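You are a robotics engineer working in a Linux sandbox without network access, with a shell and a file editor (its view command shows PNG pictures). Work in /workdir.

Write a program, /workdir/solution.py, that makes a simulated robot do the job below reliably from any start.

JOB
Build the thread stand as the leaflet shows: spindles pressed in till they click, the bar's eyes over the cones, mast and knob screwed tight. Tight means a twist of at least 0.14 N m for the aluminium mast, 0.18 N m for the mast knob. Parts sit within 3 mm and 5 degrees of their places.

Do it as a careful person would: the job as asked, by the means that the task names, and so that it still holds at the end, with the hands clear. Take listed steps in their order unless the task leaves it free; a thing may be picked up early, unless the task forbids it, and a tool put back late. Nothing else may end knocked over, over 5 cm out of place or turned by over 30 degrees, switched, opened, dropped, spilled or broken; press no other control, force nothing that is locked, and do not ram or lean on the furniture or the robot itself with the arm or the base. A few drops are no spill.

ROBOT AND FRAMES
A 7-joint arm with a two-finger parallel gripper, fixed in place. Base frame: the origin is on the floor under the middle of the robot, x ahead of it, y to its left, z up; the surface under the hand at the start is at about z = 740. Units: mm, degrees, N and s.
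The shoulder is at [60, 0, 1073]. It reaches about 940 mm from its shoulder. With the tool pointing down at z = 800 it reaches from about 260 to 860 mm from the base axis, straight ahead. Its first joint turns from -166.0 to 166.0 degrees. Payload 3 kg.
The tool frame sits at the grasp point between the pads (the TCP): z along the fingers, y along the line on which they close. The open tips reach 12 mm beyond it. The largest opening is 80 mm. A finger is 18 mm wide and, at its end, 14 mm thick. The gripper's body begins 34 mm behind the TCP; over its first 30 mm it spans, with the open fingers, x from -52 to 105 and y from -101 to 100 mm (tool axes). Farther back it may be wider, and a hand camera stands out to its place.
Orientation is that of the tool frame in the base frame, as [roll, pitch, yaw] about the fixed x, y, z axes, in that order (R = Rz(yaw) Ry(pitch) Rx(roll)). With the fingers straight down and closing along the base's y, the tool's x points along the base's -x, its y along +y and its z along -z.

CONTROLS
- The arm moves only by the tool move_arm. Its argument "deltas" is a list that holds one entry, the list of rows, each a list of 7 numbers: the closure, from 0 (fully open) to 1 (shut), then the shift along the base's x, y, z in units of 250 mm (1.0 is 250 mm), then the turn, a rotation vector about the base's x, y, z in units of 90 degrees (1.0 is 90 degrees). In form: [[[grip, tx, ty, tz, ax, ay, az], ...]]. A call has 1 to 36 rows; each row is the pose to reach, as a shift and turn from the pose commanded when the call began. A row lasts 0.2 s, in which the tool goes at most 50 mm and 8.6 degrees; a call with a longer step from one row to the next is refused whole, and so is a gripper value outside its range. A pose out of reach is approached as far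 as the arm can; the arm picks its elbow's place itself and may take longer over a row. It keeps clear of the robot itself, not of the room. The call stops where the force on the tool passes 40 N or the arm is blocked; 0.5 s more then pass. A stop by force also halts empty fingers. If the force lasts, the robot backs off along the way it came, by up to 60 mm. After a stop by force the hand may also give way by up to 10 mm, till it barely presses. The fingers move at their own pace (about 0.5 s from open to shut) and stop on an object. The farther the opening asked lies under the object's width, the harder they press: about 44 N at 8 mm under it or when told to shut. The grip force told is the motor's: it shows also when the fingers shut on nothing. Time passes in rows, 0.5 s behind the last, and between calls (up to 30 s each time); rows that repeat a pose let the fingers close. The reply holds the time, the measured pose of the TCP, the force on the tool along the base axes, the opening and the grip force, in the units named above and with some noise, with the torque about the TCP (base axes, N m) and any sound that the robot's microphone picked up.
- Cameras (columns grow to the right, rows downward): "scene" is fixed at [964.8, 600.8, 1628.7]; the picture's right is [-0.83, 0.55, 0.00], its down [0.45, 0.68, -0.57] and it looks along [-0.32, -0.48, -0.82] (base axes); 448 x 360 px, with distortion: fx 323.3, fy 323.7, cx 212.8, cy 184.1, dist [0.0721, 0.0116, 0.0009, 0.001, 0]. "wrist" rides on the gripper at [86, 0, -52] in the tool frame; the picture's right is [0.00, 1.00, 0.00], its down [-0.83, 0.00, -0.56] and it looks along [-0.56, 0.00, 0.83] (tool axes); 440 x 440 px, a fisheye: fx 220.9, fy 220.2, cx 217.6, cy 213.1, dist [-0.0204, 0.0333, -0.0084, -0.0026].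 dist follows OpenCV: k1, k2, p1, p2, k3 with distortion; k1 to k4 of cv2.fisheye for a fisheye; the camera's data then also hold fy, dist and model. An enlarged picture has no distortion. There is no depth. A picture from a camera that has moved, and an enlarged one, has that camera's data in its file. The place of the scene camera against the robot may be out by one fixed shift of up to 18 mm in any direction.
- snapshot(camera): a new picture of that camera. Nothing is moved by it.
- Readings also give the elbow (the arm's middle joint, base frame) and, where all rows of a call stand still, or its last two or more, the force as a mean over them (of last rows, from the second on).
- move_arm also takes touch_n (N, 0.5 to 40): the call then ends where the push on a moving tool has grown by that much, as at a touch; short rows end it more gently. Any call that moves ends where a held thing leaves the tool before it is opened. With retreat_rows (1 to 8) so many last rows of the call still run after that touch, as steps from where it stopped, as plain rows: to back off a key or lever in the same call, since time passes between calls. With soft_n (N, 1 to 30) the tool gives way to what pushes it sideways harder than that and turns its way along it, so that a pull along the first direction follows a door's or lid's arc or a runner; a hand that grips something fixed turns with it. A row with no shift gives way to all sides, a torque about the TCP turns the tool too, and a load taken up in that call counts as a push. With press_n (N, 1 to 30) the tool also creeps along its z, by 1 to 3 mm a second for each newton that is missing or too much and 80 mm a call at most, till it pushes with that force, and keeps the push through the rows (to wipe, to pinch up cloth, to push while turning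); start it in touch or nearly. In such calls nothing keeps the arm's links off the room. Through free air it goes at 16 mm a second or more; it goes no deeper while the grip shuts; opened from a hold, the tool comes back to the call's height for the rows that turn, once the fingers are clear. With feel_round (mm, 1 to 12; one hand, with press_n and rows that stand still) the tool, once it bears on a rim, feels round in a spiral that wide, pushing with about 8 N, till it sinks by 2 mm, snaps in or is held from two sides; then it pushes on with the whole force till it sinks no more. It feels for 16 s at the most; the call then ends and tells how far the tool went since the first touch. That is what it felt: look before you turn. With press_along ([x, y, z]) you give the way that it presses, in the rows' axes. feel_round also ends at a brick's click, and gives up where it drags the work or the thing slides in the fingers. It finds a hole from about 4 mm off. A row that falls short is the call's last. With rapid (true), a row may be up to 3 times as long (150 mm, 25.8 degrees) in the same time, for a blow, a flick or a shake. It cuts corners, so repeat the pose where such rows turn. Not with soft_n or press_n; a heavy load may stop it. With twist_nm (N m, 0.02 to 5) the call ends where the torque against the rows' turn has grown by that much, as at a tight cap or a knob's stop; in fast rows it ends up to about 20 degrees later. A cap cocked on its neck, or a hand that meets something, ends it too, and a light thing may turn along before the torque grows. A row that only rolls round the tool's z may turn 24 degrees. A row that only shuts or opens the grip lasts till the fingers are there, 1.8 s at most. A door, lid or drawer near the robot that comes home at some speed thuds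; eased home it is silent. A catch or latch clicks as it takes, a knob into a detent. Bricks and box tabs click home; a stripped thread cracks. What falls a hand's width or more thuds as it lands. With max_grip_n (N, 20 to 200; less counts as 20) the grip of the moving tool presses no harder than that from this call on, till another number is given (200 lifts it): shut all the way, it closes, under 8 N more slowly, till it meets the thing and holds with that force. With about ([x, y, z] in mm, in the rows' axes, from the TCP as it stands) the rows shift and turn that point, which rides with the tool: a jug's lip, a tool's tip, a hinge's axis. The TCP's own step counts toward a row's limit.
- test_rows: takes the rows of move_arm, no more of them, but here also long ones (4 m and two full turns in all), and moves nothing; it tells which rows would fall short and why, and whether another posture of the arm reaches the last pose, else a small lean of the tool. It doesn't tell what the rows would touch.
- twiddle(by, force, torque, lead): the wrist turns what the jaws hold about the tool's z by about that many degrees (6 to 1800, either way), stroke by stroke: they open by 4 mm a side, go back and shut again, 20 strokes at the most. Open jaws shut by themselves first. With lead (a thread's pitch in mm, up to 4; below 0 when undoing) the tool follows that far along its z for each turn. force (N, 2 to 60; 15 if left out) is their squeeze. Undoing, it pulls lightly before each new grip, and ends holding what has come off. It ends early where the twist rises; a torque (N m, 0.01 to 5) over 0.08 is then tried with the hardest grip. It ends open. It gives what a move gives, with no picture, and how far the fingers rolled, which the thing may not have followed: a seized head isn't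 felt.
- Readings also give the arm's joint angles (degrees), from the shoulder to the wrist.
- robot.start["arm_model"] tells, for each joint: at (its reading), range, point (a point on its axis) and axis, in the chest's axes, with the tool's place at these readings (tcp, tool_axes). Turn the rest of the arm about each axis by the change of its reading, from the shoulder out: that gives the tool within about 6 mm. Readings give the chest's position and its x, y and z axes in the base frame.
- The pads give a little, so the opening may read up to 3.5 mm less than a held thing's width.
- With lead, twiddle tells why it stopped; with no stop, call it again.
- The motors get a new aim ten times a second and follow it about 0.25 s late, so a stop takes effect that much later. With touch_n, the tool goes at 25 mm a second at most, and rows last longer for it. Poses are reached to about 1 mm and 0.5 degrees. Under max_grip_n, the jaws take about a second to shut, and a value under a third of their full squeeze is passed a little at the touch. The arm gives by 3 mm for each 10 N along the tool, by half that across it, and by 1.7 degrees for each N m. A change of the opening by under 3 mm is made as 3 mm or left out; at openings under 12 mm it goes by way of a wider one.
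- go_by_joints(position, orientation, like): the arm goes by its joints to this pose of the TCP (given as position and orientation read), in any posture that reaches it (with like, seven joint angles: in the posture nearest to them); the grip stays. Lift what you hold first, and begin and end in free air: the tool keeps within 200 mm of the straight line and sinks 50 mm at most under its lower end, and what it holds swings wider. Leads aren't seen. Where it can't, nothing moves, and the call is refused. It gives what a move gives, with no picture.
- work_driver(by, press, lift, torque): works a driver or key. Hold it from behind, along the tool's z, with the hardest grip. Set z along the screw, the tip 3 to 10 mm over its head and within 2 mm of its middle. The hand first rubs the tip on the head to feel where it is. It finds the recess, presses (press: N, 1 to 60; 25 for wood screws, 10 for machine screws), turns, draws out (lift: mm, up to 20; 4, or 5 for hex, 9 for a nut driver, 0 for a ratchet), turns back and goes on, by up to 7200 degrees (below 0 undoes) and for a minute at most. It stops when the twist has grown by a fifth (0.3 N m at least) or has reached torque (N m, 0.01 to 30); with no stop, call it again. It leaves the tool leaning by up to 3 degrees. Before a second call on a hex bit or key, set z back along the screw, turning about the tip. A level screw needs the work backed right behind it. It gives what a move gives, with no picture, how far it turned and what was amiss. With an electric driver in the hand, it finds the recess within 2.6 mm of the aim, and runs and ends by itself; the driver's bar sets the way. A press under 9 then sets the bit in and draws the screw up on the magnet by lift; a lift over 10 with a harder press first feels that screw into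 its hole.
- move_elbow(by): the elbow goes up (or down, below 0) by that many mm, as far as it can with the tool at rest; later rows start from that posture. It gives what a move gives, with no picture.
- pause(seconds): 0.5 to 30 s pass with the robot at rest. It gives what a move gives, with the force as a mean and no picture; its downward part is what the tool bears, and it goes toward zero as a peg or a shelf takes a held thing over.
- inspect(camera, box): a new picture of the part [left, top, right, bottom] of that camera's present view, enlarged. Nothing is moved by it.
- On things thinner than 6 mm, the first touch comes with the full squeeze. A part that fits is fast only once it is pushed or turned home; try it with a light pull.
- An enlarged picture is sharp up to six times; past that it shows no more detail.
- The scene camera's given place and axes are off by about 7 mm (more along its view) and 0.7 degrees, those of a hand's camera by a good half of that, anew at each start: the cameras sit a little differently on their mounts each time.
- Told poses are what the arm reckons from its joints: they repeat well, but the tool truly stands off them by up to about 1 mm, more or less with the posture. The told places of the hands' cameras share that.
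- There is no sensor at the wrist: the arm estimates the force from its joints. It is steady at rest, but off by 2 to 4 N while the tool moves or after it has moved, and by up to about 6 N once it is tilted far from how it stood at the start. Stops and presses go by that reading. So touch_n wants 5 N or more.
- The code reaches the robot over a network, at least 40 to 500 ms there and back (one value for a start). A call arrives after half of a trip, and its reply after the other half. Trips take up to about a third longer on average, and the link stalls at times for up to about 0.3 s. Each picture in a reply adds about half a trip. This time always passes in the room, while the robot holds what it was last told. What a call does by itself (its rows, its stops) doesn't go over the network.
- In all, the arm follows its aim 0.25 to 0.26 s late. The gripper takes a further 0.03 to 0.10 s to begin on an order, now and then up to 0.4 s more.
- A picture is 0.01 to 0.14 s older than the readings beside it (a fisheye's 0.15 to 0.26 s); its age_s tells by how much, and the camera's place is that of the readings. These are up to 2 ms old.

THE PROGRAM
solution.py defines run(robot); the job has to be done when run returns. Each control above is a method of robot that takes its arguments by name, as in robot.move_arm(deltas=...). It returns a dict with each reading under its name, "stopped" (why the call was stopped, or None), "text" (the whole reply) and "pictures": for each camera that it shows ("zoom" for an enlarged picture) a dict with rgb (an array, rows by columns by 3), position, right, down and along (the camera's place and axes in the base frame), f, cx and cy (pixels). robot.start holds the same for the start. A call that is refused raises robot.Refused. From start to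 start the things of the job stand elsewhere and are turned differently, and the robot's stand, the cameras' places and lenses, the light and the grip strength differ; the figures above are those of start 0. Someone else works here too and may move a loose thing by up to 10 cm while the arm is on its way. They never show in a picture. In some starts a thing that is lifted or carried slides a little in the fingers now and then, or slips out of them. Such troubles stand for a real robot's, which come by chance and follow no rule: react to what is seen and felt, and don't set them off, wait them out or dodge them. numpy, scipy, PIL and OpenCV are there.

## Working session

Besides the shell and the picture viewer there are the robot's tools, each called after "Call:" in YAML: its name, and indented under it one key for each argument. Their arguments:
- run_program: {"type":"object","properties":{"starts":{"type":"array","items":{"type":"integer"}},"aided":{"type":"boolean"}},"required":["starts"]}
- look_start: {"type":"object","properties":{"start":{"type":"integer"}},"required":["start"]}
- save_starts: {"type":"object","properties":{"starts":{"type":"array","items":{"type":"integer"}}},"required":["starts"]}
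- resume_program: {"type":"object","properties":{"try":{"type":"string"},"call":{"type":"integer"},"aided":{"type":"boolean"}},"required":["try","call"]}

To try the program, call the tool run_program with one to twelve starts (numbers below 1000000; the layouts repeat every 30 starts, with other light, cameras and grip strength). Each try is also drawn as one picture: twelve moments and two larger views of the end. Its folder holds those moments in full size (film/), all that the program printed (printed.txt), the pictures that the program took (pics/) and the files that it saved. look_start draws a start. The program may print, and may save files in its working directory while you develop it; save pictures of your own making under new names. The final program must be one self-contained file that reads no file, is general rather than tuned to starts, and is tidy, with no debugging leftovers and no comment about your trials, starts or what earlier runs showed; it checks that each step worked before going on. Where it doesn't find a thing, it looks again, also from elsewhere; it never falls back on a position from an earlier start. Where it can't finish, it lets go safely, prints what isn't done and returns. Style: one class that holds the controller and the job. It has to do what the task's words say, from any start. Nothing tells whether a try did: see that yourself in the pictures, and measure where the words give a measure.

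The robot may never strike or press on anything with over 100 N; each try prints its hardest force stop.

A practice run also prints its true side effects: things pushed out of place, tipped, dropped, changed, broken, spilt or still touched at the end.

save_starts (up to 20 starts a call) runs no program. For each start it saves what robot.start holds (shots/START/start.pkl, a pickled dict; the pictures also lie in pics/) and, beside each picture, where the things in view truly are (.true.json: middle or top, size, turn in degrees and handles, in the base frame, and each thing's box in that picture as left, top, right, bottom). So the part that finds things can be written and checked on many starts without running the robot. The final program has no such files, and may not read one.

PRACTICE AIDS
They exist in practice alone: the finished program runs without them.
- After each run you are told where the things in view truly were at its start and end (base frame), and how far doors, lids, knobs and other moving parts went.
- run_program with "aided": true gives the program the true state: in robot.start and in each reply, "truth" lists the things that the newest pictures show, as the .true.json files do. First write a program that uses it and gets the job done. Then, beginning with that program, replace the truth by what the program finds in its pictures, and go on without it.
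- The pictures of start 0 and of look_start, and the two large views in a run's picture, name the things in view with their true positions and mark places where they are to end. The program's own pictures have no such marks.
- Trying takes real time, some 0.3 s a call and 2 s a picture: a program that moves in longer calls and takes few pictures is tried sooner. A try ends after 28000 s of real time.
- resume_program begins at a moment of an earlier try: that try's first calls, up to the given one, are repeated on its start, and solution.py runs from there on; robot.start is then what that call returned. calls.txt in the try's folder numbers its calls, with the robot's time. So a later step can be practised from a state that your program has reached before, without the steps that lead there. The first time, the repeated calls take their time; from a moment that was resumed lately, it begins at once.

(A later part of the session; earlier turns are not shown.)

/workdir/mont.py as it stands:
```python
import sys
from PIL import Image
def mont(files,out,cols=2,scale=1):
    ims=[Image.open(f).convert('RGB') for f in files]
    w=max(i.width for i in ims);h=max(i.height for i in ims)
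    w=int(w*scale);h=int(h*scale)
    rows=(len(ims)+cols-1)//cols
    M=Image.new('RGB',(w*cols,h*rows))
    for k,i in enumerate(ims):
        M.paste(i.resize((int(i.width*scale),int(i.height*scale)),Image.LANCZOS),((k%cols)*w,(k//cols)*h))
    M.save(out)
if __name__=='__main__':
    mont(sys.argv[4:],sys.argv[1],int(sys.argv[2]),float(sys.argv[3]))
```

View /workdir/tmp/a.png

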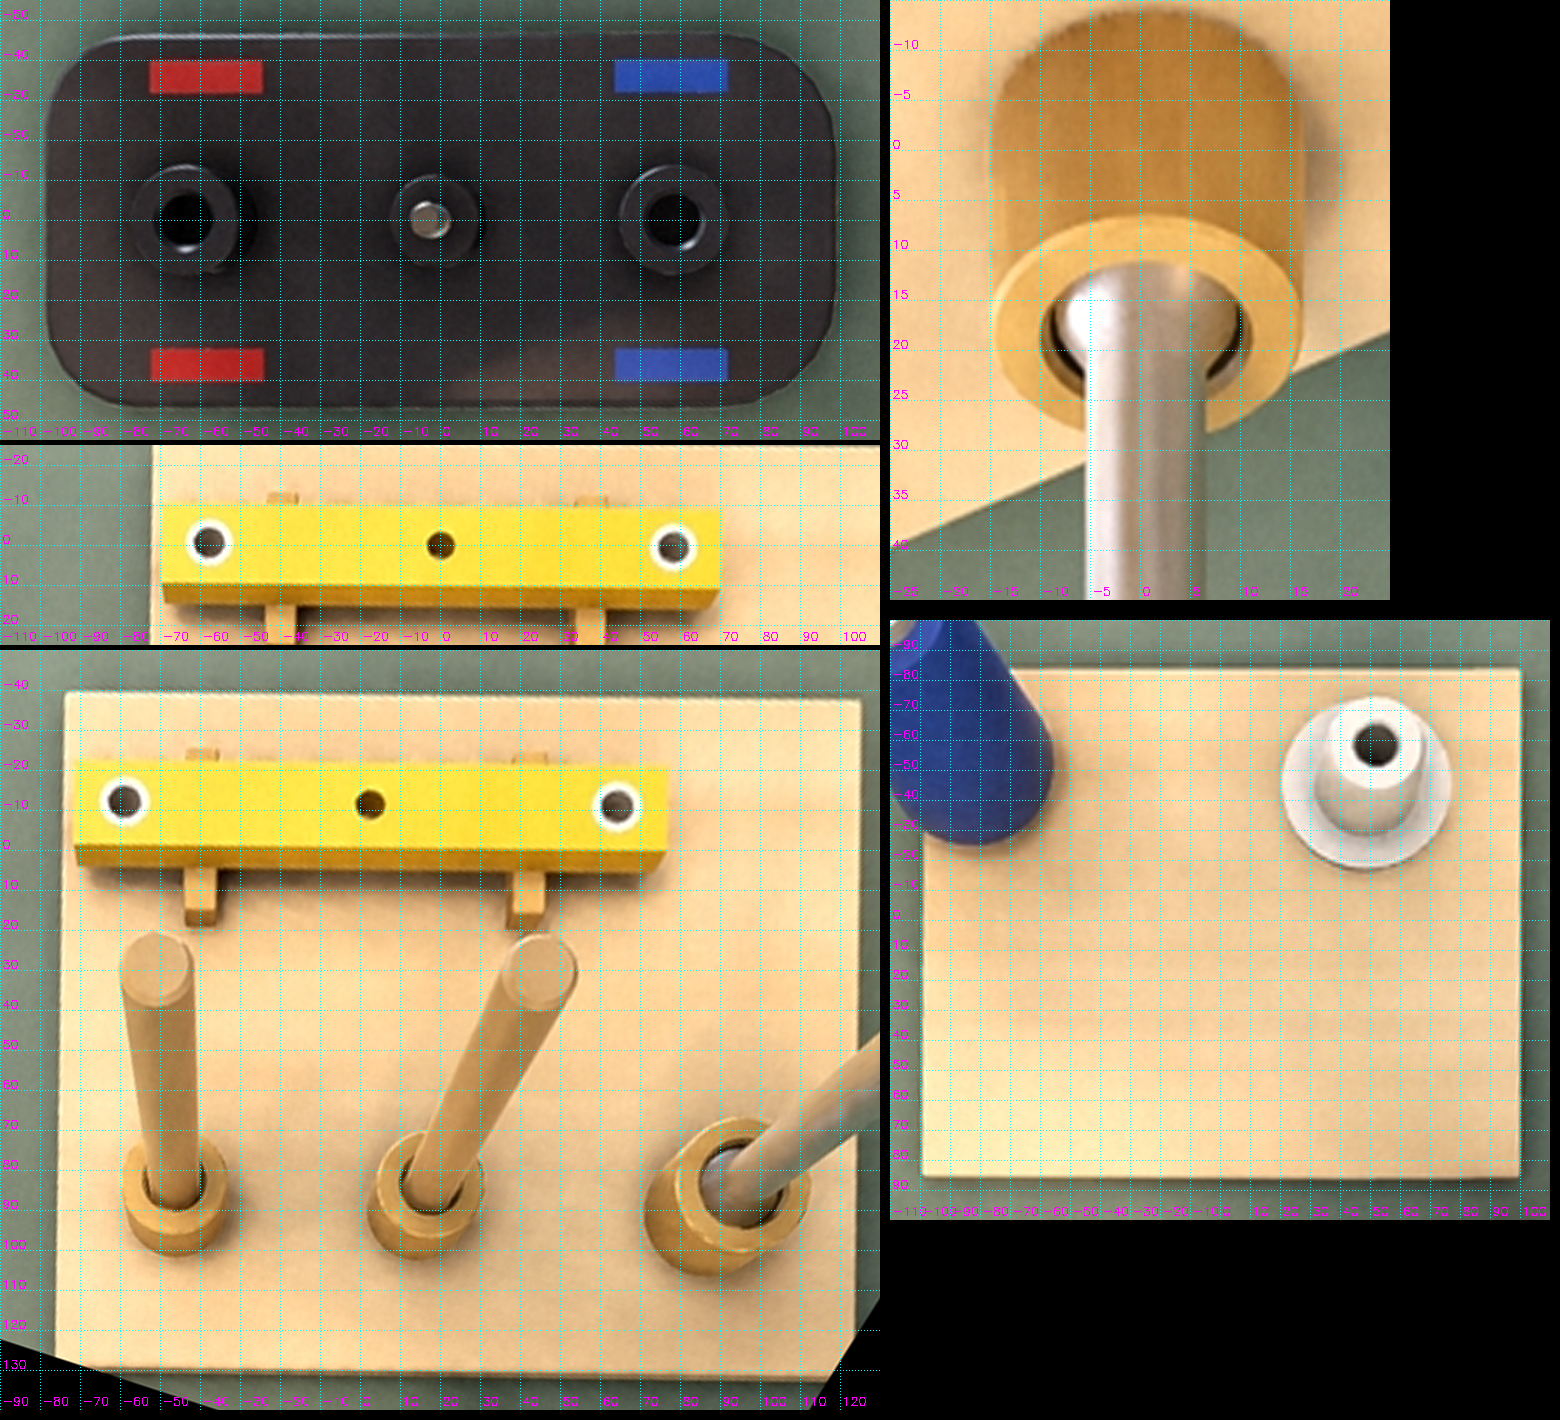

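```bash
cd /workdir
mkdir -p src exp; cat > src/a_head.py <<'EOF'
"""Builds the thread stand in the leaflet's order: spindles, mast, holders, cones, bar, knob.

Lengths are in mm, angles in degrees, poses are 4 x 4 matrices in the base frame. A thing's own
frame has its origin in the middle of its underside and z pointing to its top.
"""
import itertools

import cv2
import numpy as np
from scipy.optimize import least_squares
from scipy.spatial.transform import Rotation

UP = np.array([0.0, 0.0, 1.0])
TABLE = 740.0
BOARD = 8.0

# The foot: its x runs from the red marks to the blue ones.
SOCKET_X, SOCKET_TOP, BOSS_TOP, STUD_TOP = 58.0, 30.0, 22.0, 35.0
MAST_SHOULDER, MAST_TOP = 174.0, 192.0

# Bodies for the collision checks: rounds are (x, y, z0, z1, r0, r1), boxes (x0, x1, y0, y1, z0, z1).
ROUNDS = {
    'spindle': [(0, 0, 0, 105, 6, 6)],
    'mast': [(0, 0, 0, 20, 9, 9), (0, 0, 20, 148, 6, 6), (0, 0, 148, 174, 12, 12), (0, 0, 174, 192, 3, 3)],
    'holder': [(0, 0, 0, 3, 28, 28), (0, 0, 3, 32, 17.3, 15)],
    'cone': [(0, 0, 0, 6, 21, 21), (0, 0, 6, 99, 27, 18.7), (0, 0, 99, 105, 11.5, 11.5)],
    'knob': [(0, 0, 0, 16, 15, 15)],
    'foot': [(-58, 0, 16, 30, 13, 13), (58, 0, 16, 30, 13, 13), (0, 0, 16, 22, 12, 12), (0, 0, 22, 35, 4, 4)],
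    'rack': [(-70, 45, 8, 23, 13, 13), (-10, 45, 8, 23, 13, 13), (62, 45, 8, 28, 15.5, 15.5)],
}
BOXES = {
    'foot': [(-100, 100, -47.5, 47.5, 0, 16)],
    'bar': [(-70, 70, -10, 10, 0, 8)],
    'tray': [(-100, 100, -85, 85, 0, 8)],
    'rack': [(-100, 100, -85, 85, 0, 8), (-68, -60, -63, -27, 8, 16), (10, 18, -63, -27, 8, 16)],
}
# The leaflet is a wedge: its printed face rises from y = 0 and leans back along +y.
LEAFLET_HALF, LEAFLET_LEAN, LEAFLET_TOP, LEAFLET_DEPTH = 210.0, 153.0, 265.0, 193.0

# The hand in the tool frame, and one finger from its pad's face outward.
HAND_BOXES = [(-20, 20, -101, 101, -55, -34), (-23, 23, -101, 101, -80, -55), (-26, 26, -101, 103, -112, -80),
              (-13, 13, 44, 103, -128, -112), (-38, 38, -88, -20, -148, -111), (-52, -30, -17, 17, -84, -47),
              (76, 108, -12, 12, -84, -51), (26, 52, -5, 5, -100, -80), (52, 78, -5, 5, -89, -69)]
HAND_ROUNDS = [(0, 0, -160, -111, 45, 45), (0, 0, -111, -94, 32, 32)]
FINGER_BOXES = [(-9, 9, 0, 14, -7, 12), (-10, 10, 8, 21, -17, -7), (-11, 11, 11, 27, -34, -17)]
CAMERA_AT = np.array([86.0, 0.0, -52.0])
CAMERA_ALONG = np.array([-0.5629, 0.0, 0.8265])


def unit(v):
    v = np.asarray(v, float)
    return v / (np.linalg.norm(v, axis=-1, keepdims=True) + 1e-12)


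def turn(vector):
    """Rotation matrices for rotation vectors in degrees."""
    vector = np.asarray(vector, float)
    return Rotation.from_rotvec(vector.reshape(-1, 3), degrees=True).as_matrix().reshape(vector.shape + (3,))


def turn_vector(matrix):
    return Rotation.from_matrix(matrix.reshape(-1, 3, 3)).as_rotvec(degrees=True).reshape(matrix.shape[:-1])


def pose(place=(0, 0, 0), axes=np.eye(3)):
    place, axes = np.asarray(place, float), np.asarray(axes, float)
    out = np.zeros(np.broadcast_shapes(place.shape[:-1], axes.shape[:-2]) + (4, 4))
    out[..., :3, :3], out[..., :3, 3], out[..., 3, 3] = axes, place, 1.0
    return out


def shifted(poses, by):
    return pose(poses[..., :3, 3] + by, poses[..., :3, :3])


def apply(poses, points):
    return np.asarray(points, float) @ np.swapaxes(poses[..., :3, :3], -1, -2) + poses[..., None, :3, 3]


def yawed(yaw):
    return turn(np.multiply.outer(yaw, UP))


def tool_axes(yaw, tilt=0.0):
    """The tool pointing down with its x at this yaw, then tilted so that the camera's side rises."""
    return yawed(yaw) @ turn(np.multiply.outer(tilt, [0.0, -1.0, 0.0])) @ np.diag([1.0, -1.0, -1.0])


def swing(start, end):
    """The shortest rotation vector that takes one direction to another."""
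    across = np.cross(start, end)
    angle = np.degrees(np.arctan2(np.linalg.norm(across, axis=-1), np.sum(start * end, axis=-1)))
    return unit(across) * angle[..., None]


def angle_between(a, b):
    return np.degrees(np.arccos(np.clip(np.sum(unit(a) * unit(b), axis=-1), -1, 1)))


def skin(boxes=(), rounds=(), gap=8.0):
    """Points on the surface of these bodies."""
    def spread(a, b):
        return np.linspace(a, b, max(2, int(np.ceil(abs(b - a) / gap)) + 1))
    points = []
    for box in boxes:
        grid = np.array(list(itertools.product(*(spread(*box[i:i + 2]) for i in (0, 2, 4)))))
        points.append(grid[(np.isclose(grid, box[0::2]) | np.isclose(grid, box[1::2])).any(axis=1)])
    for x, y, z0, z1, r0, r1 in rounds:
        around = np.linspace(0, 2 * np.pi, max(8, int(2 * np.pi * r0 / gap)), endpoint=False)
        for z in spread(z0, z1):
            r = np.interp(z, (z0, z1), (r0, r1))
            points.append(np.c_[x + r * np.cos(around), y + r * np.sin(around), np.full(len(around), z)])
    return np.vstack(points)


def distance_to(kind, points):
    """Signed distance from points in a thing's own frame to its body."""
    def outside(*gaps):
        return np.sqrt(sum(np.maximum(g, 0) ** 2 for g in gaps)) + np.minimum(np.maximum.reduce(gaps), 0)
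    x, y, z = np.moveaxis(points, -1, 0)
    if kind == 'leaflet':
        face = (z * LEAFLET_LEAN - y * LEAFLET_TOP) / np.hypot(LEAFLET_LEAN, LEAFLET_TOP)
        return outside(np.abs(x) - LEAFLET_HALF, np.maximum.reduce([face, z - LEAFLET_TOP, y - LEAFLET_DEPTH]))
    gaps = [outside(np.maximum(x0 - x, x - x1), np.maximum(y0 - y, y - y1), np.maximum(z0 - z, z - z1))
            for x0, x1, y0, y1, z0, z1 in BOXES.get(kind, ())]
    gaps += [outside(np.hypot(x - cx, y - cy) - np.interp(z, (z0, z1), (r0, r1)), np.maximum(z0 - z, z - z1))
             for cx, cy, z0, z1, r0, r1 in ROUNDS.get(kind, ())]
    return np.minimum.reduce(gaps)


def kind_of(name):
    return name.split()[-1]


class Setback(Exception):
    """A step did not work as planned; it may be tried again."""
EOF
cat > src/b_motion.py <<'EOF'


class ThreadStandBuilder:

    def __init__(self, robot):
        self.robot = robot
        self.reading = robot.start
        self.heard = ''
        model = robot.start['arm_model']
        chest = pose(robot.start['chest position'], np.array(robot.start['chest axes']).T)
        self.joint_zero = np.array(model['at'], float)
        self.joint_range = np.array(model['range'], float)
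        self.joint_points = apply(chest, model['point'])
        self.joint_axes = unit(np.array(model['axis']) @ chest[:3, :3].T)
        self.tool_zero = chest @ pose(model['tcp'], Rotation.from_matrix(np.array(model['tool_axes']).T).as_matrix())
        self.hand_skin = skin(HAND_BOXES, HAND_ROUNDS)
        self.finger_skin = skin(FINGER_BOXES, gap=6.0)
        self.closure = float(np.clip(1 - robot.start['gripper_width'] / 80, 0, 1))
        self.camera_error = np.zeros(6)
        self.things = {}
        self.held = None
        self.in_hand = None
        self.built = []

    # ------------------------------------------------------------------ readings

    def call(self, control, **arguments):
        reply = getattr(self.robot, control)(**arguments)
        if 'position' in reply:
            self.reading = reply
        self.heard += ' '.join(line for line in reply['text'].lower().splitlines() if 'sound' in line)
        return reply

    @property
    def tool(self):
        axes = Rotation.from_euler('xyz', self.reading['orientation'], degrees=True).as_matrix()
        return pose(self.reading['position'], axes)

    @property
    def joints(self):
        return np.array(self.reading['joint angles'], float)

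    @property
    def opening(self):
        return self.reading['gripper_width']

    # ------------------------------------------------------------------ kinematics

    def forward(self, joints):
        """The tool's poses and the joints' points and axes, for rows of joint angles."""
        angles = np.radians(joints - self.joint_zero)
        axes, shift = np.tile(np.eye(3), (len(joints), 1, 1)), np.zeros((len(joints), 3))
        points, directions = np.empty((2, len(joints), 7, 3))
        for i, (point, (x, y, z)) in enumerate(zip(self.joint_points, self.joint_axes)):
            points[:, i], directions[:, i] = axes @ point + shift, axes @ (x, y, z)
            cross, angle = np.array([[0, -z, y], [z, 0, -x], [-y, x, 0]]), angles[:, i, None, None]
            axes = axes @ (np.eye(3) + np.sin(angle) * cross + (1 - np.cos(angle)) * (cross @ cross))
            shift = points[:, i] - axes @ point
        return pose(shift, axes) @ self.tool_zero, points, directions

    def converge(self, joints, goals, rounds, elbow_up=False):
        """Takes the least joint motion toward the goals, as the arm does. Gives joints and their room."""
        for _ in range(rounds + 1):
            tools, points, directions = self.forward(joints)
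            miss = np.c_[(goals[:, :3, 3] - tools[:, :3, 3]) / 1000,
                         np.radians(turn_vector(goals[:, :3, :3] @ np.swapaxes(tools[:, :3, :3], 1, 2)))]
            slopes = np.concatenate([np.cross(directions, tools[:, None, :3, 3] - points) / 1000, directions], axis=2)
            if elbow_up:
                slopes[:, 2] = 0
            normal = np.swapaxes(slopes, 1, 2) @ slopes + 1e-4 * np.eye(6)
            step = np.degrees(slopes @ np.linalg.solve(normal, miss[..., None]))[..., 0]
            joints = joints + step / np.maximum(1, np.abs(step).max(axis=1, keepdims=True) / 30)
        if elbow_up:
            joints[:, 6] = (joints[:, 6] - self.joint_range[6].mean() + 180) % 360 + self.joint_range[6].mean() - 180
        room = np.minimum(joints - self.joint_range[:, 0], self.joint_range[:, 1] - joints).min(axis=1)
        stretched, folded = joints[:, 3] - 36, 145 - joints[:, 5]
        return joints, np.where(np.abs(miss).max(axis=1) < 0.002, np.minimum.reduce([room, stretched, folded]), -90)

    def postures(self, goals):
        """Elbow-up joint angles for tool poses, with the degrees left to the nearest limit."""
        wrists = goals[:, :3, 3] - 200 * goals[:, :3, 2] - self.joint_points[0]
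        bearing = np.degrees(np.arctan2(wrists[:, 1], wrists[:, 0]))
        seeds = np.tile([0.0, 20, 0, 100, 0, 60, 0], (len(goals), 1))
        seeds[:, 0], seeds[:, 6] = bearing, bearing + 180 - self.split(goals)[1]
        return self.converge(seeds, goals, 14, elbow_up=True)

    @staticmethod
    def split(poses):
        """A tool's orientation as the swing of its z from straight down, and the yaw before that swing."""
        lean = swing(-UP, poses[..., :3, 2])
        level = np.swapaxes(turn(lean), -1, -2) @ poses[..., :3, :3]
        return lean, np.degrees(np.arctan2(level[..., 1, 0], level[..., 0, 0]))

    # ------------------------------------------------------------------ clearance

    def clearance(self, tools, joints=None, opening=None, load=None, things=None, skip=(), cap=30.0):
        """For each tool pose, the gap from hand, load (points in the tool frame) and arm to all around."""
        half = (self.opening if opening is None else opening) / 2
        finger = self.finger_skin + (0, half, 0)
        own = np.vstack([self.hand_skin, finger, finger * (1, -1, 1)] + ([] if load is None else [load]))
        points, radii = apply(tools, own), np.zeros(len(own))
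        if joints is not None:
            centres, sizes = self.arm_balls(joints)
            points, radii = np.concatenate([points, centres], axis=1), np.r_[radii, sizes]
        points = points.astype(np.float32)
        gaps = np.minimum(cap, (points[..., 2] - radii).min(axis=1) - TABLE)
        for name, where in (self.things if things is None else things).items():
            if name in skip or name == self.held:
                continue
            kind = kind_of(name)
            local = (points - where[:3, 3].astype(np.float32)) @ where[:3, :3].astype(np.float32)
            low, high = self.bounds(kind)
            slack = (cap + radii)[:, None]
            rows, columns = np.nonzero(((local > low - slack) & (local < high + slack)).all(axis=2))
            if len(rows):
                doubt = 8.0 if kind == 'leaflet' else 0.0
                np.minimum.at(gaps, rows, distance_to(kind, local[rows, columns]) - radii[columns] - doubt)
        return gaps

    @staticmethod
    def bounds(kind):
        if kind == 'leaflet':
            return np.array([-LEAFLET_HALF, 0, 0]) - 8, np.array([LEAFLET_HALF, LEAFLET_DEPTH, LEAFLET_TOP]) + 8
        boxes = list(BOXES.get(kind, ())) + [(x - r, x + r, y - r, y + r, z0, z1)
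                                             for x, y, z0, z1, r, _ in ROUNDS.get(kind, ())]
        return np.min(boxes, axis=0)[0::2], np.max(boxes, axis=0)[1::2]

    def arm_balls(self, joints):
        """Balls that enclose the arm from the elbow to the flange."""
        tools, points, directions = self.forward(joints)
        elbow, wrist, along, side = points[:, 3], points[:, 5], directions[:, 4], directions[:, 5]
        housing = [tools[:, :3, 3] - back * tools[:, :3, 2] for back in (180, 207, 235)]
        balls = [(centre, 50) for centre in housing]
        balls += [(elbow + aside * directions[:, 3], 72) for aside in (-45, 45)]
        balls += [((housing[1] + wrist) / 2, 56)]
        balls += [(wrist - back * along + aside * side, size) for back, aside, size in
                  ((0, 0, 58), (0, 70, 58), (60, 82, 46), (115, 80, 46), (170, 55, 56), (225, 15, 66), (290, 0, 66))]
        return np.stack([centre for centre, _ in balls], axis=1), np.array([size for _, size in balls], float)

    def load_points(self, name=None, in_hand=None):
        """The held (or to be held) thing's surface in the tool frame."""
        if name is None:
            name, in_hand = self.held, self.in_hand
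        if name is None:
            return None
        return apply(in_hand, skin(BOXES.get(kind_of(name), ()), ROUNDS.get(kind_of(name), ())))

    # ------------------------------------------------------------------ moving

    def line(self, start, end, spin=0, step=40.0, turn_step=7.5):
        """Poses from start (left out) to end; spin adds whole turns of yaw to the shorter way round."""
        (lean0, yaw0), (lean1, yaw1) = self.split(start), self.split(end)
        yaw = (yaw1 - yaw0 + 180) % 360 - 180 + 360 * spin
        shift = end[:3, 3] - start[:3, 3]
        count = max(np.linalg.norm(shift) / step, (abs(yaw) + np.linalg.norm(lean1 - lean0)) / turn_step, 1)
        part = np.linspace(0, 1, int(np.ceil(count)) + 1)[1:]
        return pose(start[:3, 3] + part[:, None] * shift,
                    turn(lean0 + part[:, None] * (lean1 - lean0)) @ tool_axes(yaw0 + part * yaw))

    def run_rows(self, poses, rest=1, **options):
        """Drives the tool through these poses and lets it come to rest."""
        for first in range(0, len(poses), 20):
            chunk, here = poses[first:first + 20], self.tool
            rows = np.c_[np.full(len(chunk), self.closure), (chunk[:, :3, 3] - here[:3, 3]) / 250,
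                         turn_vector(chunk[:, :3, :3] @ here[:3, :3].T) / 90].tolist()
            if first + 20 >= len(poses):
                rows += rows[-1:] * rest
            reply = self.call('move_arm', deltas=[rows], **options)
            if reply['stopped']:
                break
        return reply

    def slide(self, goal, step=15.0, **options):
        """A straight move that may end at a touch. Gives the reason if it was stopped."""
        return self.run_rows(self.line(self.tool, goal, step=step, turn_step=5.0), **options)['stopped']

    def settle_on(self, goal):
        """Takes out what is left between the tool and its goal, in free air."""
        for _ in range(3):
            miss = np.linalg.inv(goal) @ self.tool
            if np.linalg.norm(miss[:3, 3]) < 0.25 and np.linalg.norm(turn_vector(miss[:3, :3])) < 0.15:
                return
            self.slide(goal)

    def set_opening(self, width, **options):
        self.closure = float(np.clip(1 - width / 80, 0, 1))
        return self.call('move_arm', deltas=[[[self.closure] + [0.0] * 6] * 2], **options)

    def routes(self, start, goal):
        """Corner poses of ways from start to goal, the low and short ones first."""
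        low = min(start[2, 3], goal[2, 3])
        outward = np.zeros(3)
        if 'leaflet' in self.things:
            outward = -self.things['leaflet'][:3, 1]
        yield [goal], 0
        for height in (low + 30, low + 70, low + 120, low + 180, 1080, 1160, 1240):
            above = [shifted(end, UP * max(0, height - end[2, 3])) for end in (start, goal)]
            yield above + [goal], 1
            for push in (70, 140):
                yield [above[0]] + [shifted(end, outward * push) for end in above] + [above[1], goal], 2
            for pull in (70, 160):
                inner = [shifted(end, -pull * unit(end[:3, 3] * (1, 1, 0))) for end in above]
                yield inner + [goal], 1

    def find_way(self, goal):
        """Rows to the goal that keep clear of all things and of the joints' limits, or None."""
        start, load = self.tool, self.load_points()
        goal_joints, _ = self.postures(goal[None])
        ends = self.clearance(np.array([start, goal]), np.array([self.joints, goal_joints[0]]), load=load)
        start_room = self.converge(self.joints[None], start[None], 1)[1][0]
        turn_needed = (self.split(goal)[1] - self.split(start)[1] + 180) % 360 - 180
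        change = goal_joints[0] - self.joints
        spin = int(np.round((change[0] + change[2] - change[6] - turn_needed) / 360))
        for corners, turning_leg in self.routes(start, goal):
            corners = [start] + corners
            legs = [self.line(a, b, spin * (i == turning_leg), 30.0 if self.held else 45.0)
                    for i, (a, b) in enumerate(zip(corners, corners[1:]))
                    if not np.allclose(a, b, atol=0.01) or (spin and i == turning_leg)]
            if not legs:
                return goal[None]
            rows = np.concatenate(legs)
            fine = np.concatenate([self.line(a, b, step=12.0, turn_step=4.0) for a, b in zip([start, *rows], rows)])

            def wanted(poses):
                away = [np.linalg.norm(poses[:, :3, 3] - end[:3, 3], axis=1) for end in (start, goal)]
                return np.minimum.reduce([gap - 1.5 + 0.05 * d for gap, d in zip(ends, away)] + [away[0] * 0 + 20])
            if (self.clearance(fine, load=load) < wanted(fine)).any():
                continue
            joints = [self.joints]
            for row in rows:
                after, room = self.converge(joints[-1][None], row[None], 2)
                if room[0] < min(3, start_room - 1):
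                    break
                joints.append(after[0])
            else:
                if (self.clearance(rows, np.array(joints[1:]), load=load) >= wanted(rows) - 3).all():
                    return rows
        return None

    def travel(self, goal):
        """Takes the tool to a pose in free air."""
        if abs(self.joints[2]) > 35:
            self.call('move_elbow', by=150)
        rows = self.find_way(goal)
        if rows is None:
            self.call('move_elbow', by=150)
            rows = self.find_way(goal)
        if rows is None:
            raise Setback('no clear way')
        stopped = self.run_rows(rows)['stopped']
        if stopped:
            raise Setback(f'stopped on the way: {stopped}')
EOF
cat > build.sh <<'EOF'
#!/bin/bash
# usage: build.sh [experiment tail]
cd /workdir; cat src/[a-y]_*.py > core.py
if [ -n "$1" ]; then cat core.py exp/dev.py "$@" > solution.py; else cat core.py src/z_run.py > solution.py; fi
python3 -m py_compile solution.py
EOF
chmod +x build.sh
cat > exp/dev.py <<'EOF'


import pickle, time
from PIL import Image
np.set_printoptions(precision=2, suppress=True, linewidth=170)
class Dev(ThreadStandBuilder):
    verbose = True
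    n = 0
    def call(self, control, **a):
        r = super().call(control, **a)
        self.n += 1
        if self.verbose and 'position' in r:
            known = ('clock', 'position', 'orientation', 'force', 'wrist_torque', 'gripper_width', 'finger_force', 'joint angles', 'elbow', 'chest', 'mean force', 'joints allow')
            extra = [l for l in r['text'].splitlines() if not l.startswith(known)]
            print(f"  #{self.n} {control} { {k: v for k, v in a.items() if k != 'deltas'} or ''} p{r['position']} F{r.get('mean force', r['force'])} T{r['wrist_torque']} w{r['gripper_width']} g{r['finger_force']}", *extra)
        return r
    def truth(self):
        return self.call('snapshot', camera='scene')['truth']
    def shot(self, name, P=None, size=100, camera='wrist'):
        if P is None:
            pic = self.call('snapshot', camera=camera)['pictures'][camera]
        else:
            c = self.robot.start['pictures'][camera]
            if camera == 'wrist':
                l = (np.array(P) - self.tool[:3, 3]) @ self.tool[:3, :3] - CAMERA_AT
                v = np.array([l[1], l @ [-0.8265, 0, -0.5629], l @ CAMERA_ALONG]); r = np.hypot(v[0], v[1]) + 1e-9
                uv = v[:2] / r * np.arctan2(r, v[2])
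            else:
                l = np.array(P) - c['position']; v = np.array([l @ c['right'], l @ c['down'], l @ c['along']]); uv = v[:2] / v[2]
            u = uv * c['f'] + (c['cx'], c['cy']); h = size / 2 / np.linalg.norm(v) * c['f']
            H, W = c['rgb'].shape[:2]
            pic = self.call('inspect', camera=camera, box=[int(max(0, u[0] - h)), int(max(0, u[1] - h)), int(min(W, u[0] + h)), int(min(H, u[1] + h))])['pictures']['zoom']
        d = dict(pic); d['tool'] = self.tool; d['w'] = self.opening
        pickle.dump(d, open(name + '.pkl', 'wb')); Image.fromarray(pic['rgb']).save(name + '.png')
EOF
cat > exp/e1.py <<'EOF'
def world0(b):
    T=b.things
    T['foot']=pose([786.8,141.5,740],yawed(111.07)); T['rack']=pose([720.2,410.4,740],yawed(92.4)); T['tray']=pose([715,-110,740],yawed(90))
    T['first spindle']=pose([678,339,748]); T['second spindle']=pose([675.7,399,748]); T['mast']=pose([672.7,470.3,748])
    T['first holder']=pose([571,-214,740]); T['second holder']=pose([760,-62,748]); T['red cone']=pose([582,-11,740]); T['blue cone']=pose([764,-191,748])
    T['bar']=pose([766,387,756],yawed(92.4)); T['knob']=pose([603,406,740])
    T['leaflet']=pose([424+96.5,90+3.4,740],yawed(92))
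def best(b,P,opening,skip,load=None,tilt=0,yaws=np.arange(0,360,5.)):
    G=pose(P,tool_axes(yaws,np.full(len(yaws),float(tilt))))
    q,room=b.postures(G); c=b.clearance(G,q,opening,load,skip=skip)
    i=np.argmax(np.minimum(c,14)+np.minimum(room,20)-0.01*np.abs(q[:,6]-b.joints[6])); print('choice',yaws[i],c[i],room[i]); return G[i]
def pick(b,name,h,w,lift):
    G=best(b,b.things[name][:3,3]+UP*h,w,[name]); b.set_opening(w)
    b.travel(shifted(G,UP*60)); b.slide(G); b.settle_on(G); b.set_opening(0)
    b.held=name; b.in_hand=np.linalg.inv(b.tool)@b.things[name]
    b.slide(shifted(G,UP*lift))
def run(robot):
    b=Dev(robot); world0(b); F=b.things['foot']
    for name,sx in (('first spindle',-58),('second spindle',58)):
        pick(b,name,85,36,40)
        b.shot(name[0]+'_w')
        S=apply(F,[[sx,0,30]])[0]
        G=best(b,S+UP*(85+15),30,[])
        b.travel(G); b.settle_on(G); b.shot(name[0]+'_z',S+UP*10,70)
        b.slide(shifted(G,-UP*45),step=3,touch_n=6)
        b.call('pause',seconds=0.5)
        for k in range(5):
            b.call('move_arm',deltas=[[[1,0,0,-2/250,0,0,0]]*3])
        b.call('move_arm',deltas=[[[1,0,0,8/250,0,0,0]]*3])
        b.things[name]=b.tool@b.in_hand; b.held=None
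        b.set_opening(30); b.slide(shifted(b.tool,UP*50))
    pick(b,'mast',168,46,40)
    b.shot('m_w')
    S=apply(F,[[0,0,35]])[0]
    G=best(b,S+UP*(168+12),40,[])
    b.travel(G); b.settle_on(G); b.shot('m_z',S+UP*10,70)
    b.slide(shifted(G,-UP*25),step=3,touch_n=5)
    b.call('pause',seconds=0.5)
    b.shot('m_z2',S+UP*10,70)
    for k in range(3):
        r=b.call('twiddle',by=1800,force=20,torque=0.25,lead=1.5)
        b.shot(f'm_t{k}',S+UP*10,70)
        print(r['text'])
        print([t for t in b.truth() if 'mast' in t['name'] or 'foot' in t['name']])
        if 'twist' in r['text']: break
EOF
./build.sh exp/e1.py
```

```text
(no output)
```

Call:
run_program:
  starts: [0]
  aided: true

```text
start 0: the program ran to its end; ended at 211 s after 71 calls; force stops 0; side effects: none; picture: runs/005_start0/film.png
truly, at the start (base frame, mm): oblong iron foot middle [787.0, 142.0, 757.0], turned 111.0 degrees; cone holder middle [571.0, -214.0, 756.0], turned -118.0 degrees; red thread cone middle [582.0, -11.0, 792.0], turned 85.0 degrees; cone holder middle [760.0, -62.0, 764.0], turned 90.0 degrees; blue thread cone middle [764.0, -191.0, 800.0], turned 62.0 degrees; thread guide bar middle [766.0, 387.0, 760.0], turned 92.0 degrees; wooden spindle middle [678.0, 339.0, 800.0], turned 92.0 degrees; wooden spindle middle [676.0, 399.0, 800.0], turned 92.0 degrees; aluminium mast middle [673.0, 470.0, 844.0], turned 92.0 degrees; mast knob middle [603.0, 406.0, 748.0], turned 163.0 degrees; thread stand leaflet middle [424.0, 90.0, 873.0], turned 92.0 degrees
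truly, at the end (base frame, mm): oblong iron foot middle [786.0, 142.0, 757.0], turned 111.0 degrees; cone holder middle [571.0, -214.0, 756.0], turned -118.0 degrees; red thread cone middle [582.0, -11.0, 792.0], turned 85.0 degrees; cone holder middle [760.0, -62.0, 764.0], turned 90.0 degrees; blue thread cone middle [764.0, -191.0, 800.0], turned 62.0 degrees; thread guide bar middle [766.0, 387.0, 760.0], turned 92.0 degrees; wooden spindle middle [807.0, 87.0, 810.0], turned 73.0 degrees; wooden spindle middle [766.0, 196.0, 810.0], turned 74.0 degrees; aluminium mast middle [786.0, 142.0, 858.0], turned 69.0 degrees; mast knob middle [603.0, 406.0, 748.0], turned 163.0 degrees; cone board middle [715.0, -110.0, 744.0], turned 90.0 degrees; mast board middle [720.0, 410.0, 754.0], turned 92.0 degrees; thread stand leaflet middle [424.0, 90.0, 873.0], turned 92.0 degrees
, 0.11] w24.1 g44.5
  #66 twiddle {'by': 1800, 'force': 20, 'torque': 0.25, 'lead': 1.5} p[786.4, 141.6, 931.8] F[-0.66, -0.03, -0.52] T[-0.04, -0.08, 0.0] w37.8 g0.1 fingers rolled: 950.0 strokes: 6
clock: 161.2
position: [786.4, 141.6, 931.8]
orientation: [179.9, -0.1, 74.4]
force: [-0.7, 0.1, -0.5]
mean force: [-0.66, -0.03, -0.52]
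wrist_torque: [-0.04, -0.08, 0.0]
gripper_width: 37.8
finger_force: 0.1
joint angles: [23.6, 44.1, -17.7, 75.6, 13.8, 62.2, 109.8]
elbow: [323.0, 88.1, 1245.0]
chest position: [-0.1, -0.1, 1072.9]
chest axes: [[1.0, 0.0, 0.0], [0.0, 1.0, 0.0], [0.0, 0.0, 1.0]]
fingers rolled: 950.0
strokes: 6
[{'name': 'oblong iron foot', 'centre': [786.0, 142.0, 757.0], 'size': [200.0, 95.0, 35.0], 'yaw': 111.0, 'tilt': 0, 'foot_top_z': [740.0, 775.0]}, {'name': 'aluminium mast', 'centre': [786.0, 142.0, 860.0], 'size': [24.0, 24.0, 192.0], 'yaw': -162.0, 'tilt': 0, 'foot_top_z': [764.0, 956.0]}, {'name': 'mast knob', 'centre': [603.0, 406.0, 748.0], 'size': [30.0, 30.0, 16.0], 'yaw': 163.0, 'tilt': 0, 'foot_top_z': [740.0, 756.0]}, {'name': 'mast board', 'centre': [720.0, 410.0, 754.0], 'size': [200.0, 170.0, 28.0], 'yaw': 92.0, 'tilt': 0, 'foot_top_z': [740.0, 768.0]}]
  #69 twiddle {'by': 1800, 'force': 20, 'torque': 0.25, 'lead': 1.5} p[786.4, 141.5, 930.6] F[1.16, 0.0, -0.78] T[-0.07, 0.11, 0.07] w38.2 g0.1 fingers rolled: 481.0 strokes: 5 stopped: the twist at the wrist rose to the torque asked for
clock: 209.5
position: [786.4, 141.5, 930.6]
orientation: [180.0, 0.9, 160.3]
force: [1.1, 0.2, -0.8]
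mean force: [1.16, 0.0, -0.78]
wrist_torque: [-0.07, 0.11, 0.07]
gripper_width: 38.2
finger_force: 0.1
joint angles: [12.9, 42.3, -2.5, 76.8, 1.4, 60.2, 30.1]
elbow: [328.0, 58.0, 1251.2]
chest position: [-0.1, -0.1, 1072.9]
chest axes: [[1.0, 0.0, 0.0], [0.0, 1.0, 0.0], [0.0, 0.0, 1.0]]
fingers rolled: 481.0
strokes: 5
stopped: the twist at the wrist rose to the torque asked for
[{'name': 'oblong iron foot', 'centre': [786.0, 142.0, 757.0], 'size': [200.0, 95.0, 35.0], 'yaw': 111.0, 'tilt': 0, 'foot_top_z': [740.0, 775.0]}, {'name': 'aluminium mast', 'centre': [786.0, 142.0, 858.0], 'size': [24.0, 24.0, 192.0], 'yaw': 69.0, 'tilt': 0, 'foot_top_z': [762.0, 954.0]}, {'name': 'mast knob', 'centre': [603.0, 406.0, 748.0], 'size': [30.0, 30.0, 16.0], 'yaw': 163.0, 'tilt': 0, 'foot_top_z': [740.0, 756.0]}, {'name': 'mast board', 'centre': [720.0, 410.0, 754.0], 'size': [200.0, 170.0, 28.0], 'yaw': 92.0, 'tilt': 0, 'foot_top_z': [740.0, 768.0]}]
```

```bash
cd /workdir; R=runs/005_start0; grep -E "^  #|choice" $R/printed.txt | sed 's/move_arm//' | cut -c1-190 | sed -n '1,21p;40,62p'; python3 mont.py tmp/a.png 4 0.9 $R/f_w.png $R/f_z.png $R/s_z.png $R/m_w.png $R/m_z.png $R/m_z2.png $R/m_t?.png
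```

```text
choice 150.0 15.440775499315508 52.65382380354389
  #1   p[328.7, 357.0, 1123.8] F[0.04, -0.04, -0.01] T[-0.01, 0.0, 0.04] w36.4 g0.1
  #2   p[677.9, 338.2, 892.0] F[-0.8, -0.2, -1.1] T[0.03, -0.02, 0.11] w36.4 g0.1
  #3   p[677.3, 340.0, 833.5] F[-0.4, -0.2, 0.1] T[-0.05, -0.08, 0.18] w36.4 g0.0
  #4   p[678.4, 338.3, 833.3] F[0.0, -1.4, -0.7] T[0.13, 0.05, 0.12] w36.4 g0.0
  #5   p[678.4, 339.7, 832.4] F[-0.5, -0.3, -0.7] T[-0.06, 0.0, 0.01] w36.4 g0.0
  #6   p[677.7, 338.7, 833.6] F[-0.6, 0.0, -1.2] T[0.0, 0.0, 0.12] w36.4 g0.1
  #7   p[677.7, 338.7, 833.6] F[-0.79, -0.27, -0.83] T[0.03, -0.04, 0.13] w11.9 g43.9
  #8   p[678.3, 338.6, 873.2] F[-0.5, 0.8, -0.9] T[-0.15, -0.15, -0.01] w11.9 g43.5
choice 130.0 30.0 35.85444096342076
  #10   p[807.2, 87.7, 870.1] F[0.2, -1.0, -0.9] T[-0.11, 0.13, 0.03] w11.9 g44.0
  #11   p[808.2, 87.6, 870.0] F[0.1, -0.4, -0.9] T[-0.11, 0.2, 0.06] w11.9 g44.1
  #12   p[807.7, 87.4, 869.7] F[0.8, -0.3, -1.8] T[0.03, 0.17, 0.1] w11.9 g43.6
  #13   p[807.8, 87.2, 869.5] F[0.0, -0.1, -1.5] T[-0.06, 0.05, 0.13] w11.9 g44.1
  #15  {'touch_n': 6} p[807.7, 87.6, 853.7] F[0.0, 0.0, 0.5] T[-0.04, 0.11, 0.08] w11.9 g44.1 stopped in row 8: the force on the tool changed by as much as was asked; the commanded pose now 
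  #16 pause {'seconds': 0.5} p[807.7, 87.7, 853.8] F[-0.04, -0.35, -0.26] T[0.01, 0.05, 0.03] w11.9 g43.6
  #17   p[807.8, 87.8, 853.8] F[-0.99, -0.54, 2.59] T[0.0, 0.1, 0.02] w11.9 g44.1
  #18   p[808.1, 88.0, 853.6] F[-1.94, -0.57, 5.54] T[0.01, 0.17, 0.03] w11.9 g44.7
  #19   p[808.2, 87.8, 853.6] F[-2.22, 0.07, 8.62] T[0.05, 0.19, 0.01] w11.9 g44.1
  #20   p[808.6, 87.9, 853.5] F[-2.99, 0.13, 11.43] T[0.05, 0.23, 0.02] w11.9 g43.8
  #21   p[807.5, 87.6, 844.2] F[0.31, 0.85, -0.55] T[-0.26, 0.06, 0.07] w11.9 g44.0
  #40 pause {'seconds': 0.5} p[766.0, 196.1, 853.4] F[0.16, 0.55, -1.3] T[0.01, 0.06, 0.05] w11.5 g43.6
  #41   p[765.9, 195.9, 850.9] F[0.04, 0.91, -0.16] T[-0.12, -0.07, 0.13] w11.5 g43.9
  #42   p[766.0, 196.0, 849.0] F[-0.23, -0.41, -0.21] T[0.11, -0.07, 0.08] w11.5 g44.6
  #43   p[766.0, 196.0, 847.2] F[0.36, 0.66, 0.18] T[-0.15, 0.02, 0.07] w11.5 g43.9
  #44   p[766.0, 196.0, 845.2] F[0.17, 0.41, 0.37] T[-0.1, 0.03, 0.16] w11.5 g43.7
  #45   p[766.1, 196.1, 843.2] F[-0.4, 0.18, -0.49] T[0.01, -0.06, 0.09] w11.5 g43.7
  #46   p[765.8, 195.6, 851.5] F[1.13, 0.03, -1.75] T[0.18, 0.08, 0.02] w11.5 g44.2
  #47   p[765.8, 195.5, 851.5] F[0.79, -0.4, -1.09] T[0.16, 0.09, 0.03] w29.5 g0.1
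  #48   p[765.9, 195.3, 901.5] F[0.2, -0.6, -1.6] T[-0.04, 0.1, 0.05] w29.5 g0.0
choice 150.0 30.0 25.761609635356066
  #49   p[765.9, 195.5, 901.6] F[0.23, -0.61, -1.52] T[-0.03, 0.1, 0.05] w45.7 g0.1
  #50   p[672.5, 470.1, 975.8] F[0.8, -0.3, -1.0] T[-0.02, 0.01, 0.08] w45.7 g0.0
  #51   p[673.0, 470.8, 915.6] F[-0.3, -0.4, -0.3] T[-0.04, 0.02, 0.18] w45.7 g0.0
  #52   p[672.3, 469.9, 916.1] F[0.1, 0.7, -0.7] T[-0.15, 0.05, 0.01] w45.7 g0.1
  #53   p[673.5, 470.4, 916.2] F[-0.7, -0.2, -0.8] T[-0.11, -0.02, 0.0] w45.7 g0.1
  #54   p[672.4, 470.0, 915.6] F[0.0, 0.8, -0.5] T[-0.09, 0.01, 0.1] w45.7 g0.2
  #55   p[672.5, 470.1, 915.6] F[0.1, 0.95, -0.49] T[-0.1, 0.03, 0.1] w24.1 g44.2
  #56   p[672.8, 470.8, 956.4] F[-0.6, 1.2, -2.2] T[-0.14, 0.05, 0.01] w24.1 g44.2
choice 125.0 30.0 38.40247585344065
  #58   p[786.2, 140.9, 954.3] F[0.4, 0.0, -2.2] T[-0.14, 0.05, 0.13] w24.1 g43.8
  #59   p[787.4, 142.0, 955.6] F[-0.5, -0.4, -2.8] T[-0.02, -0.18, 0.06] w24.1 g43.6
  #60   p[786.9, 141.5, 955.2] F[0.6, 0.2, -2.4] T[-0.04, -0.08, 0.11] w24.1 g43.6
  #61   p[786.9, 141.6, 955.1] F[0.6, 0.4, -2.5] T[-0.04, -0.07, 0.12] w24.1 g44.4
```

View /workdir/tmp/a.png

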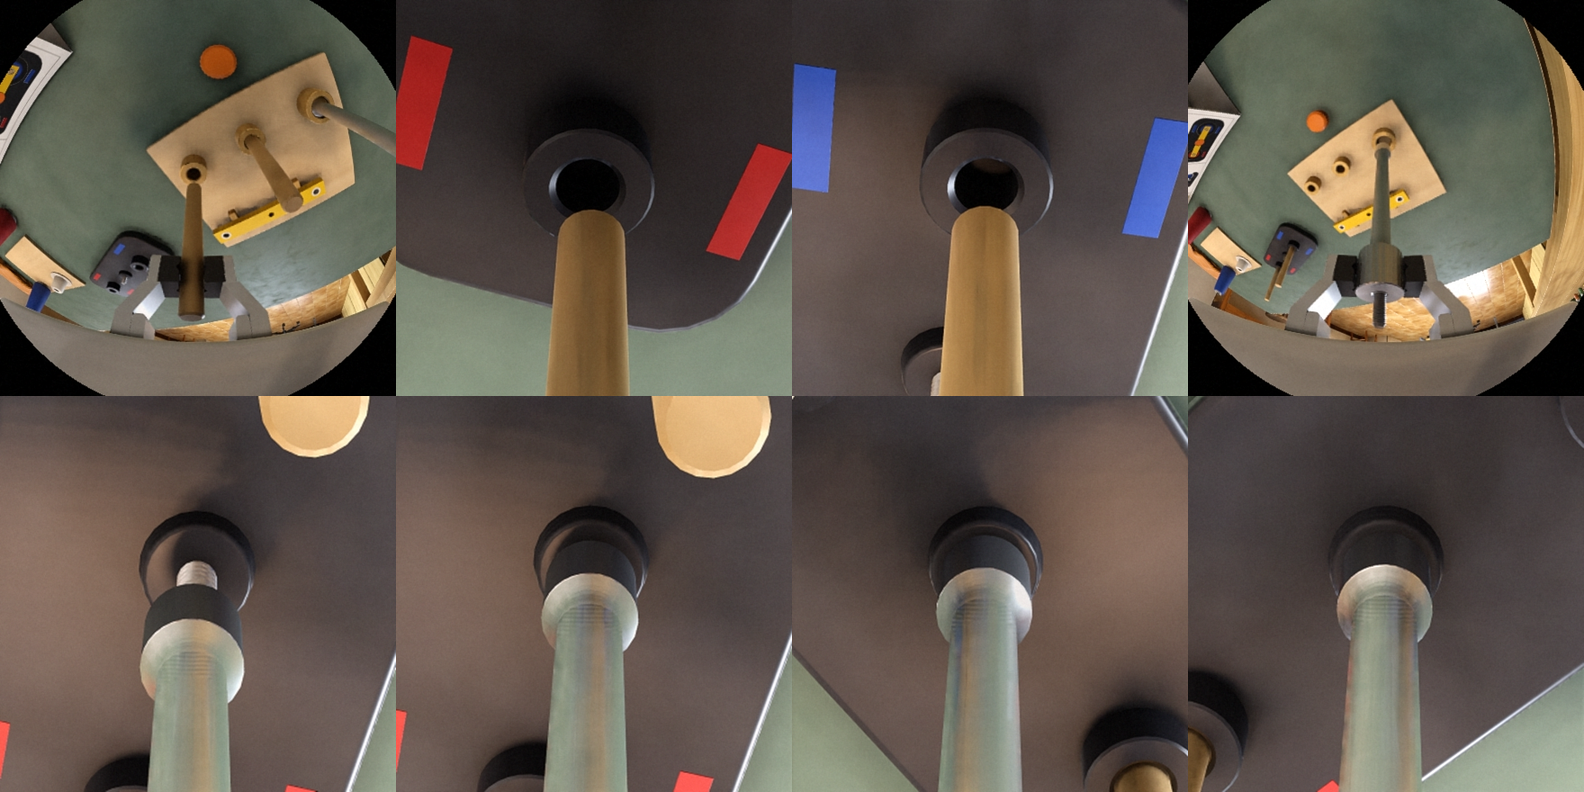

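```bash
cd /workdir; R=runs/005_start0; grep -E "^  #(15|21|22|23|24|39|63|64) " $R/printed.txt | sed 's/move_arm//' | cut -c1-420; grep -i -E "sound|click" $R/printed.txt | cut -c1-300; sed -n '60,72p' $R/calls.txt
```

```text
  #15  {'touch_n': 6} p[807.7, 87.6, 853.7] F[0.0, 0.0, 0.5] T[-0.04, 0.11, 0.08] w11.9 g44.1 stopped in row 8: the force on the tool changed by as much as was asked; the commanded pose now lies on the row's line, as far along as the tool got
  #21   p[807.5, 87.6, 844.2] F[0.31, 0.85, -0.55] T[-0.26, 0.06, 0.07] w11.9 g44.0
  #22   p[807.8, 87.4, 851.6] F[-0.4, -1.23, -1.96] T[0.07, 0.16, 0.06] w11.9 g44.0
  #23   p[807.7, 87.4, 851.5] F[-0.42, -1.24, -1.69] T[0.08, 0.15, 0.05] w29.9 g0.0
  #24   p[807.1, 87.4, 901.5] F[0.6, 0.0, -1.2] T[0.05, 0.17, 0.03] w29.9 g0.1
  #39  {'touch_n': 6} p[765.9, 196.0, 853.1] F[-0.1, 0.6, -1.3] T[0.0, 0.03, 0.04] w11.5 g43.7 stopped in row 8: the force on the tool changed by as much as was asked; the commanded pose now lies on the row's line, as far along as the tool got
  #63  {'touch_n': 5} p[786.4, 141.8, 934.8] F[-1.6, -0.3, -0.6] T[-0.02, 0.01, 0.11] w24.1 g43.8 stopped in row 9: the force on the tool changed by as much as was asked; the commanded pose now lies on the row's line, as far along as the tool got
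  #64 pause {'seconds': 0.5} p[786.4, 141.8, 934.8] F[-1.65, -0.13, -0.84] T[-0.02, -0.01, 0.11] w24.1 g44.5
60 92.9 s move_arm
61 94.1 s move_arm
62 94.4 s inspect
63 97.2 s move_arm
64 98.5 s pause
65 98.8 s inspect
66 161.2 s twiddle
67 161.5 s inspect
68 162.0 s snapshot
69 209.5 s twiddle
70 209.8 s inspect
71 210.4 s snapshot
```

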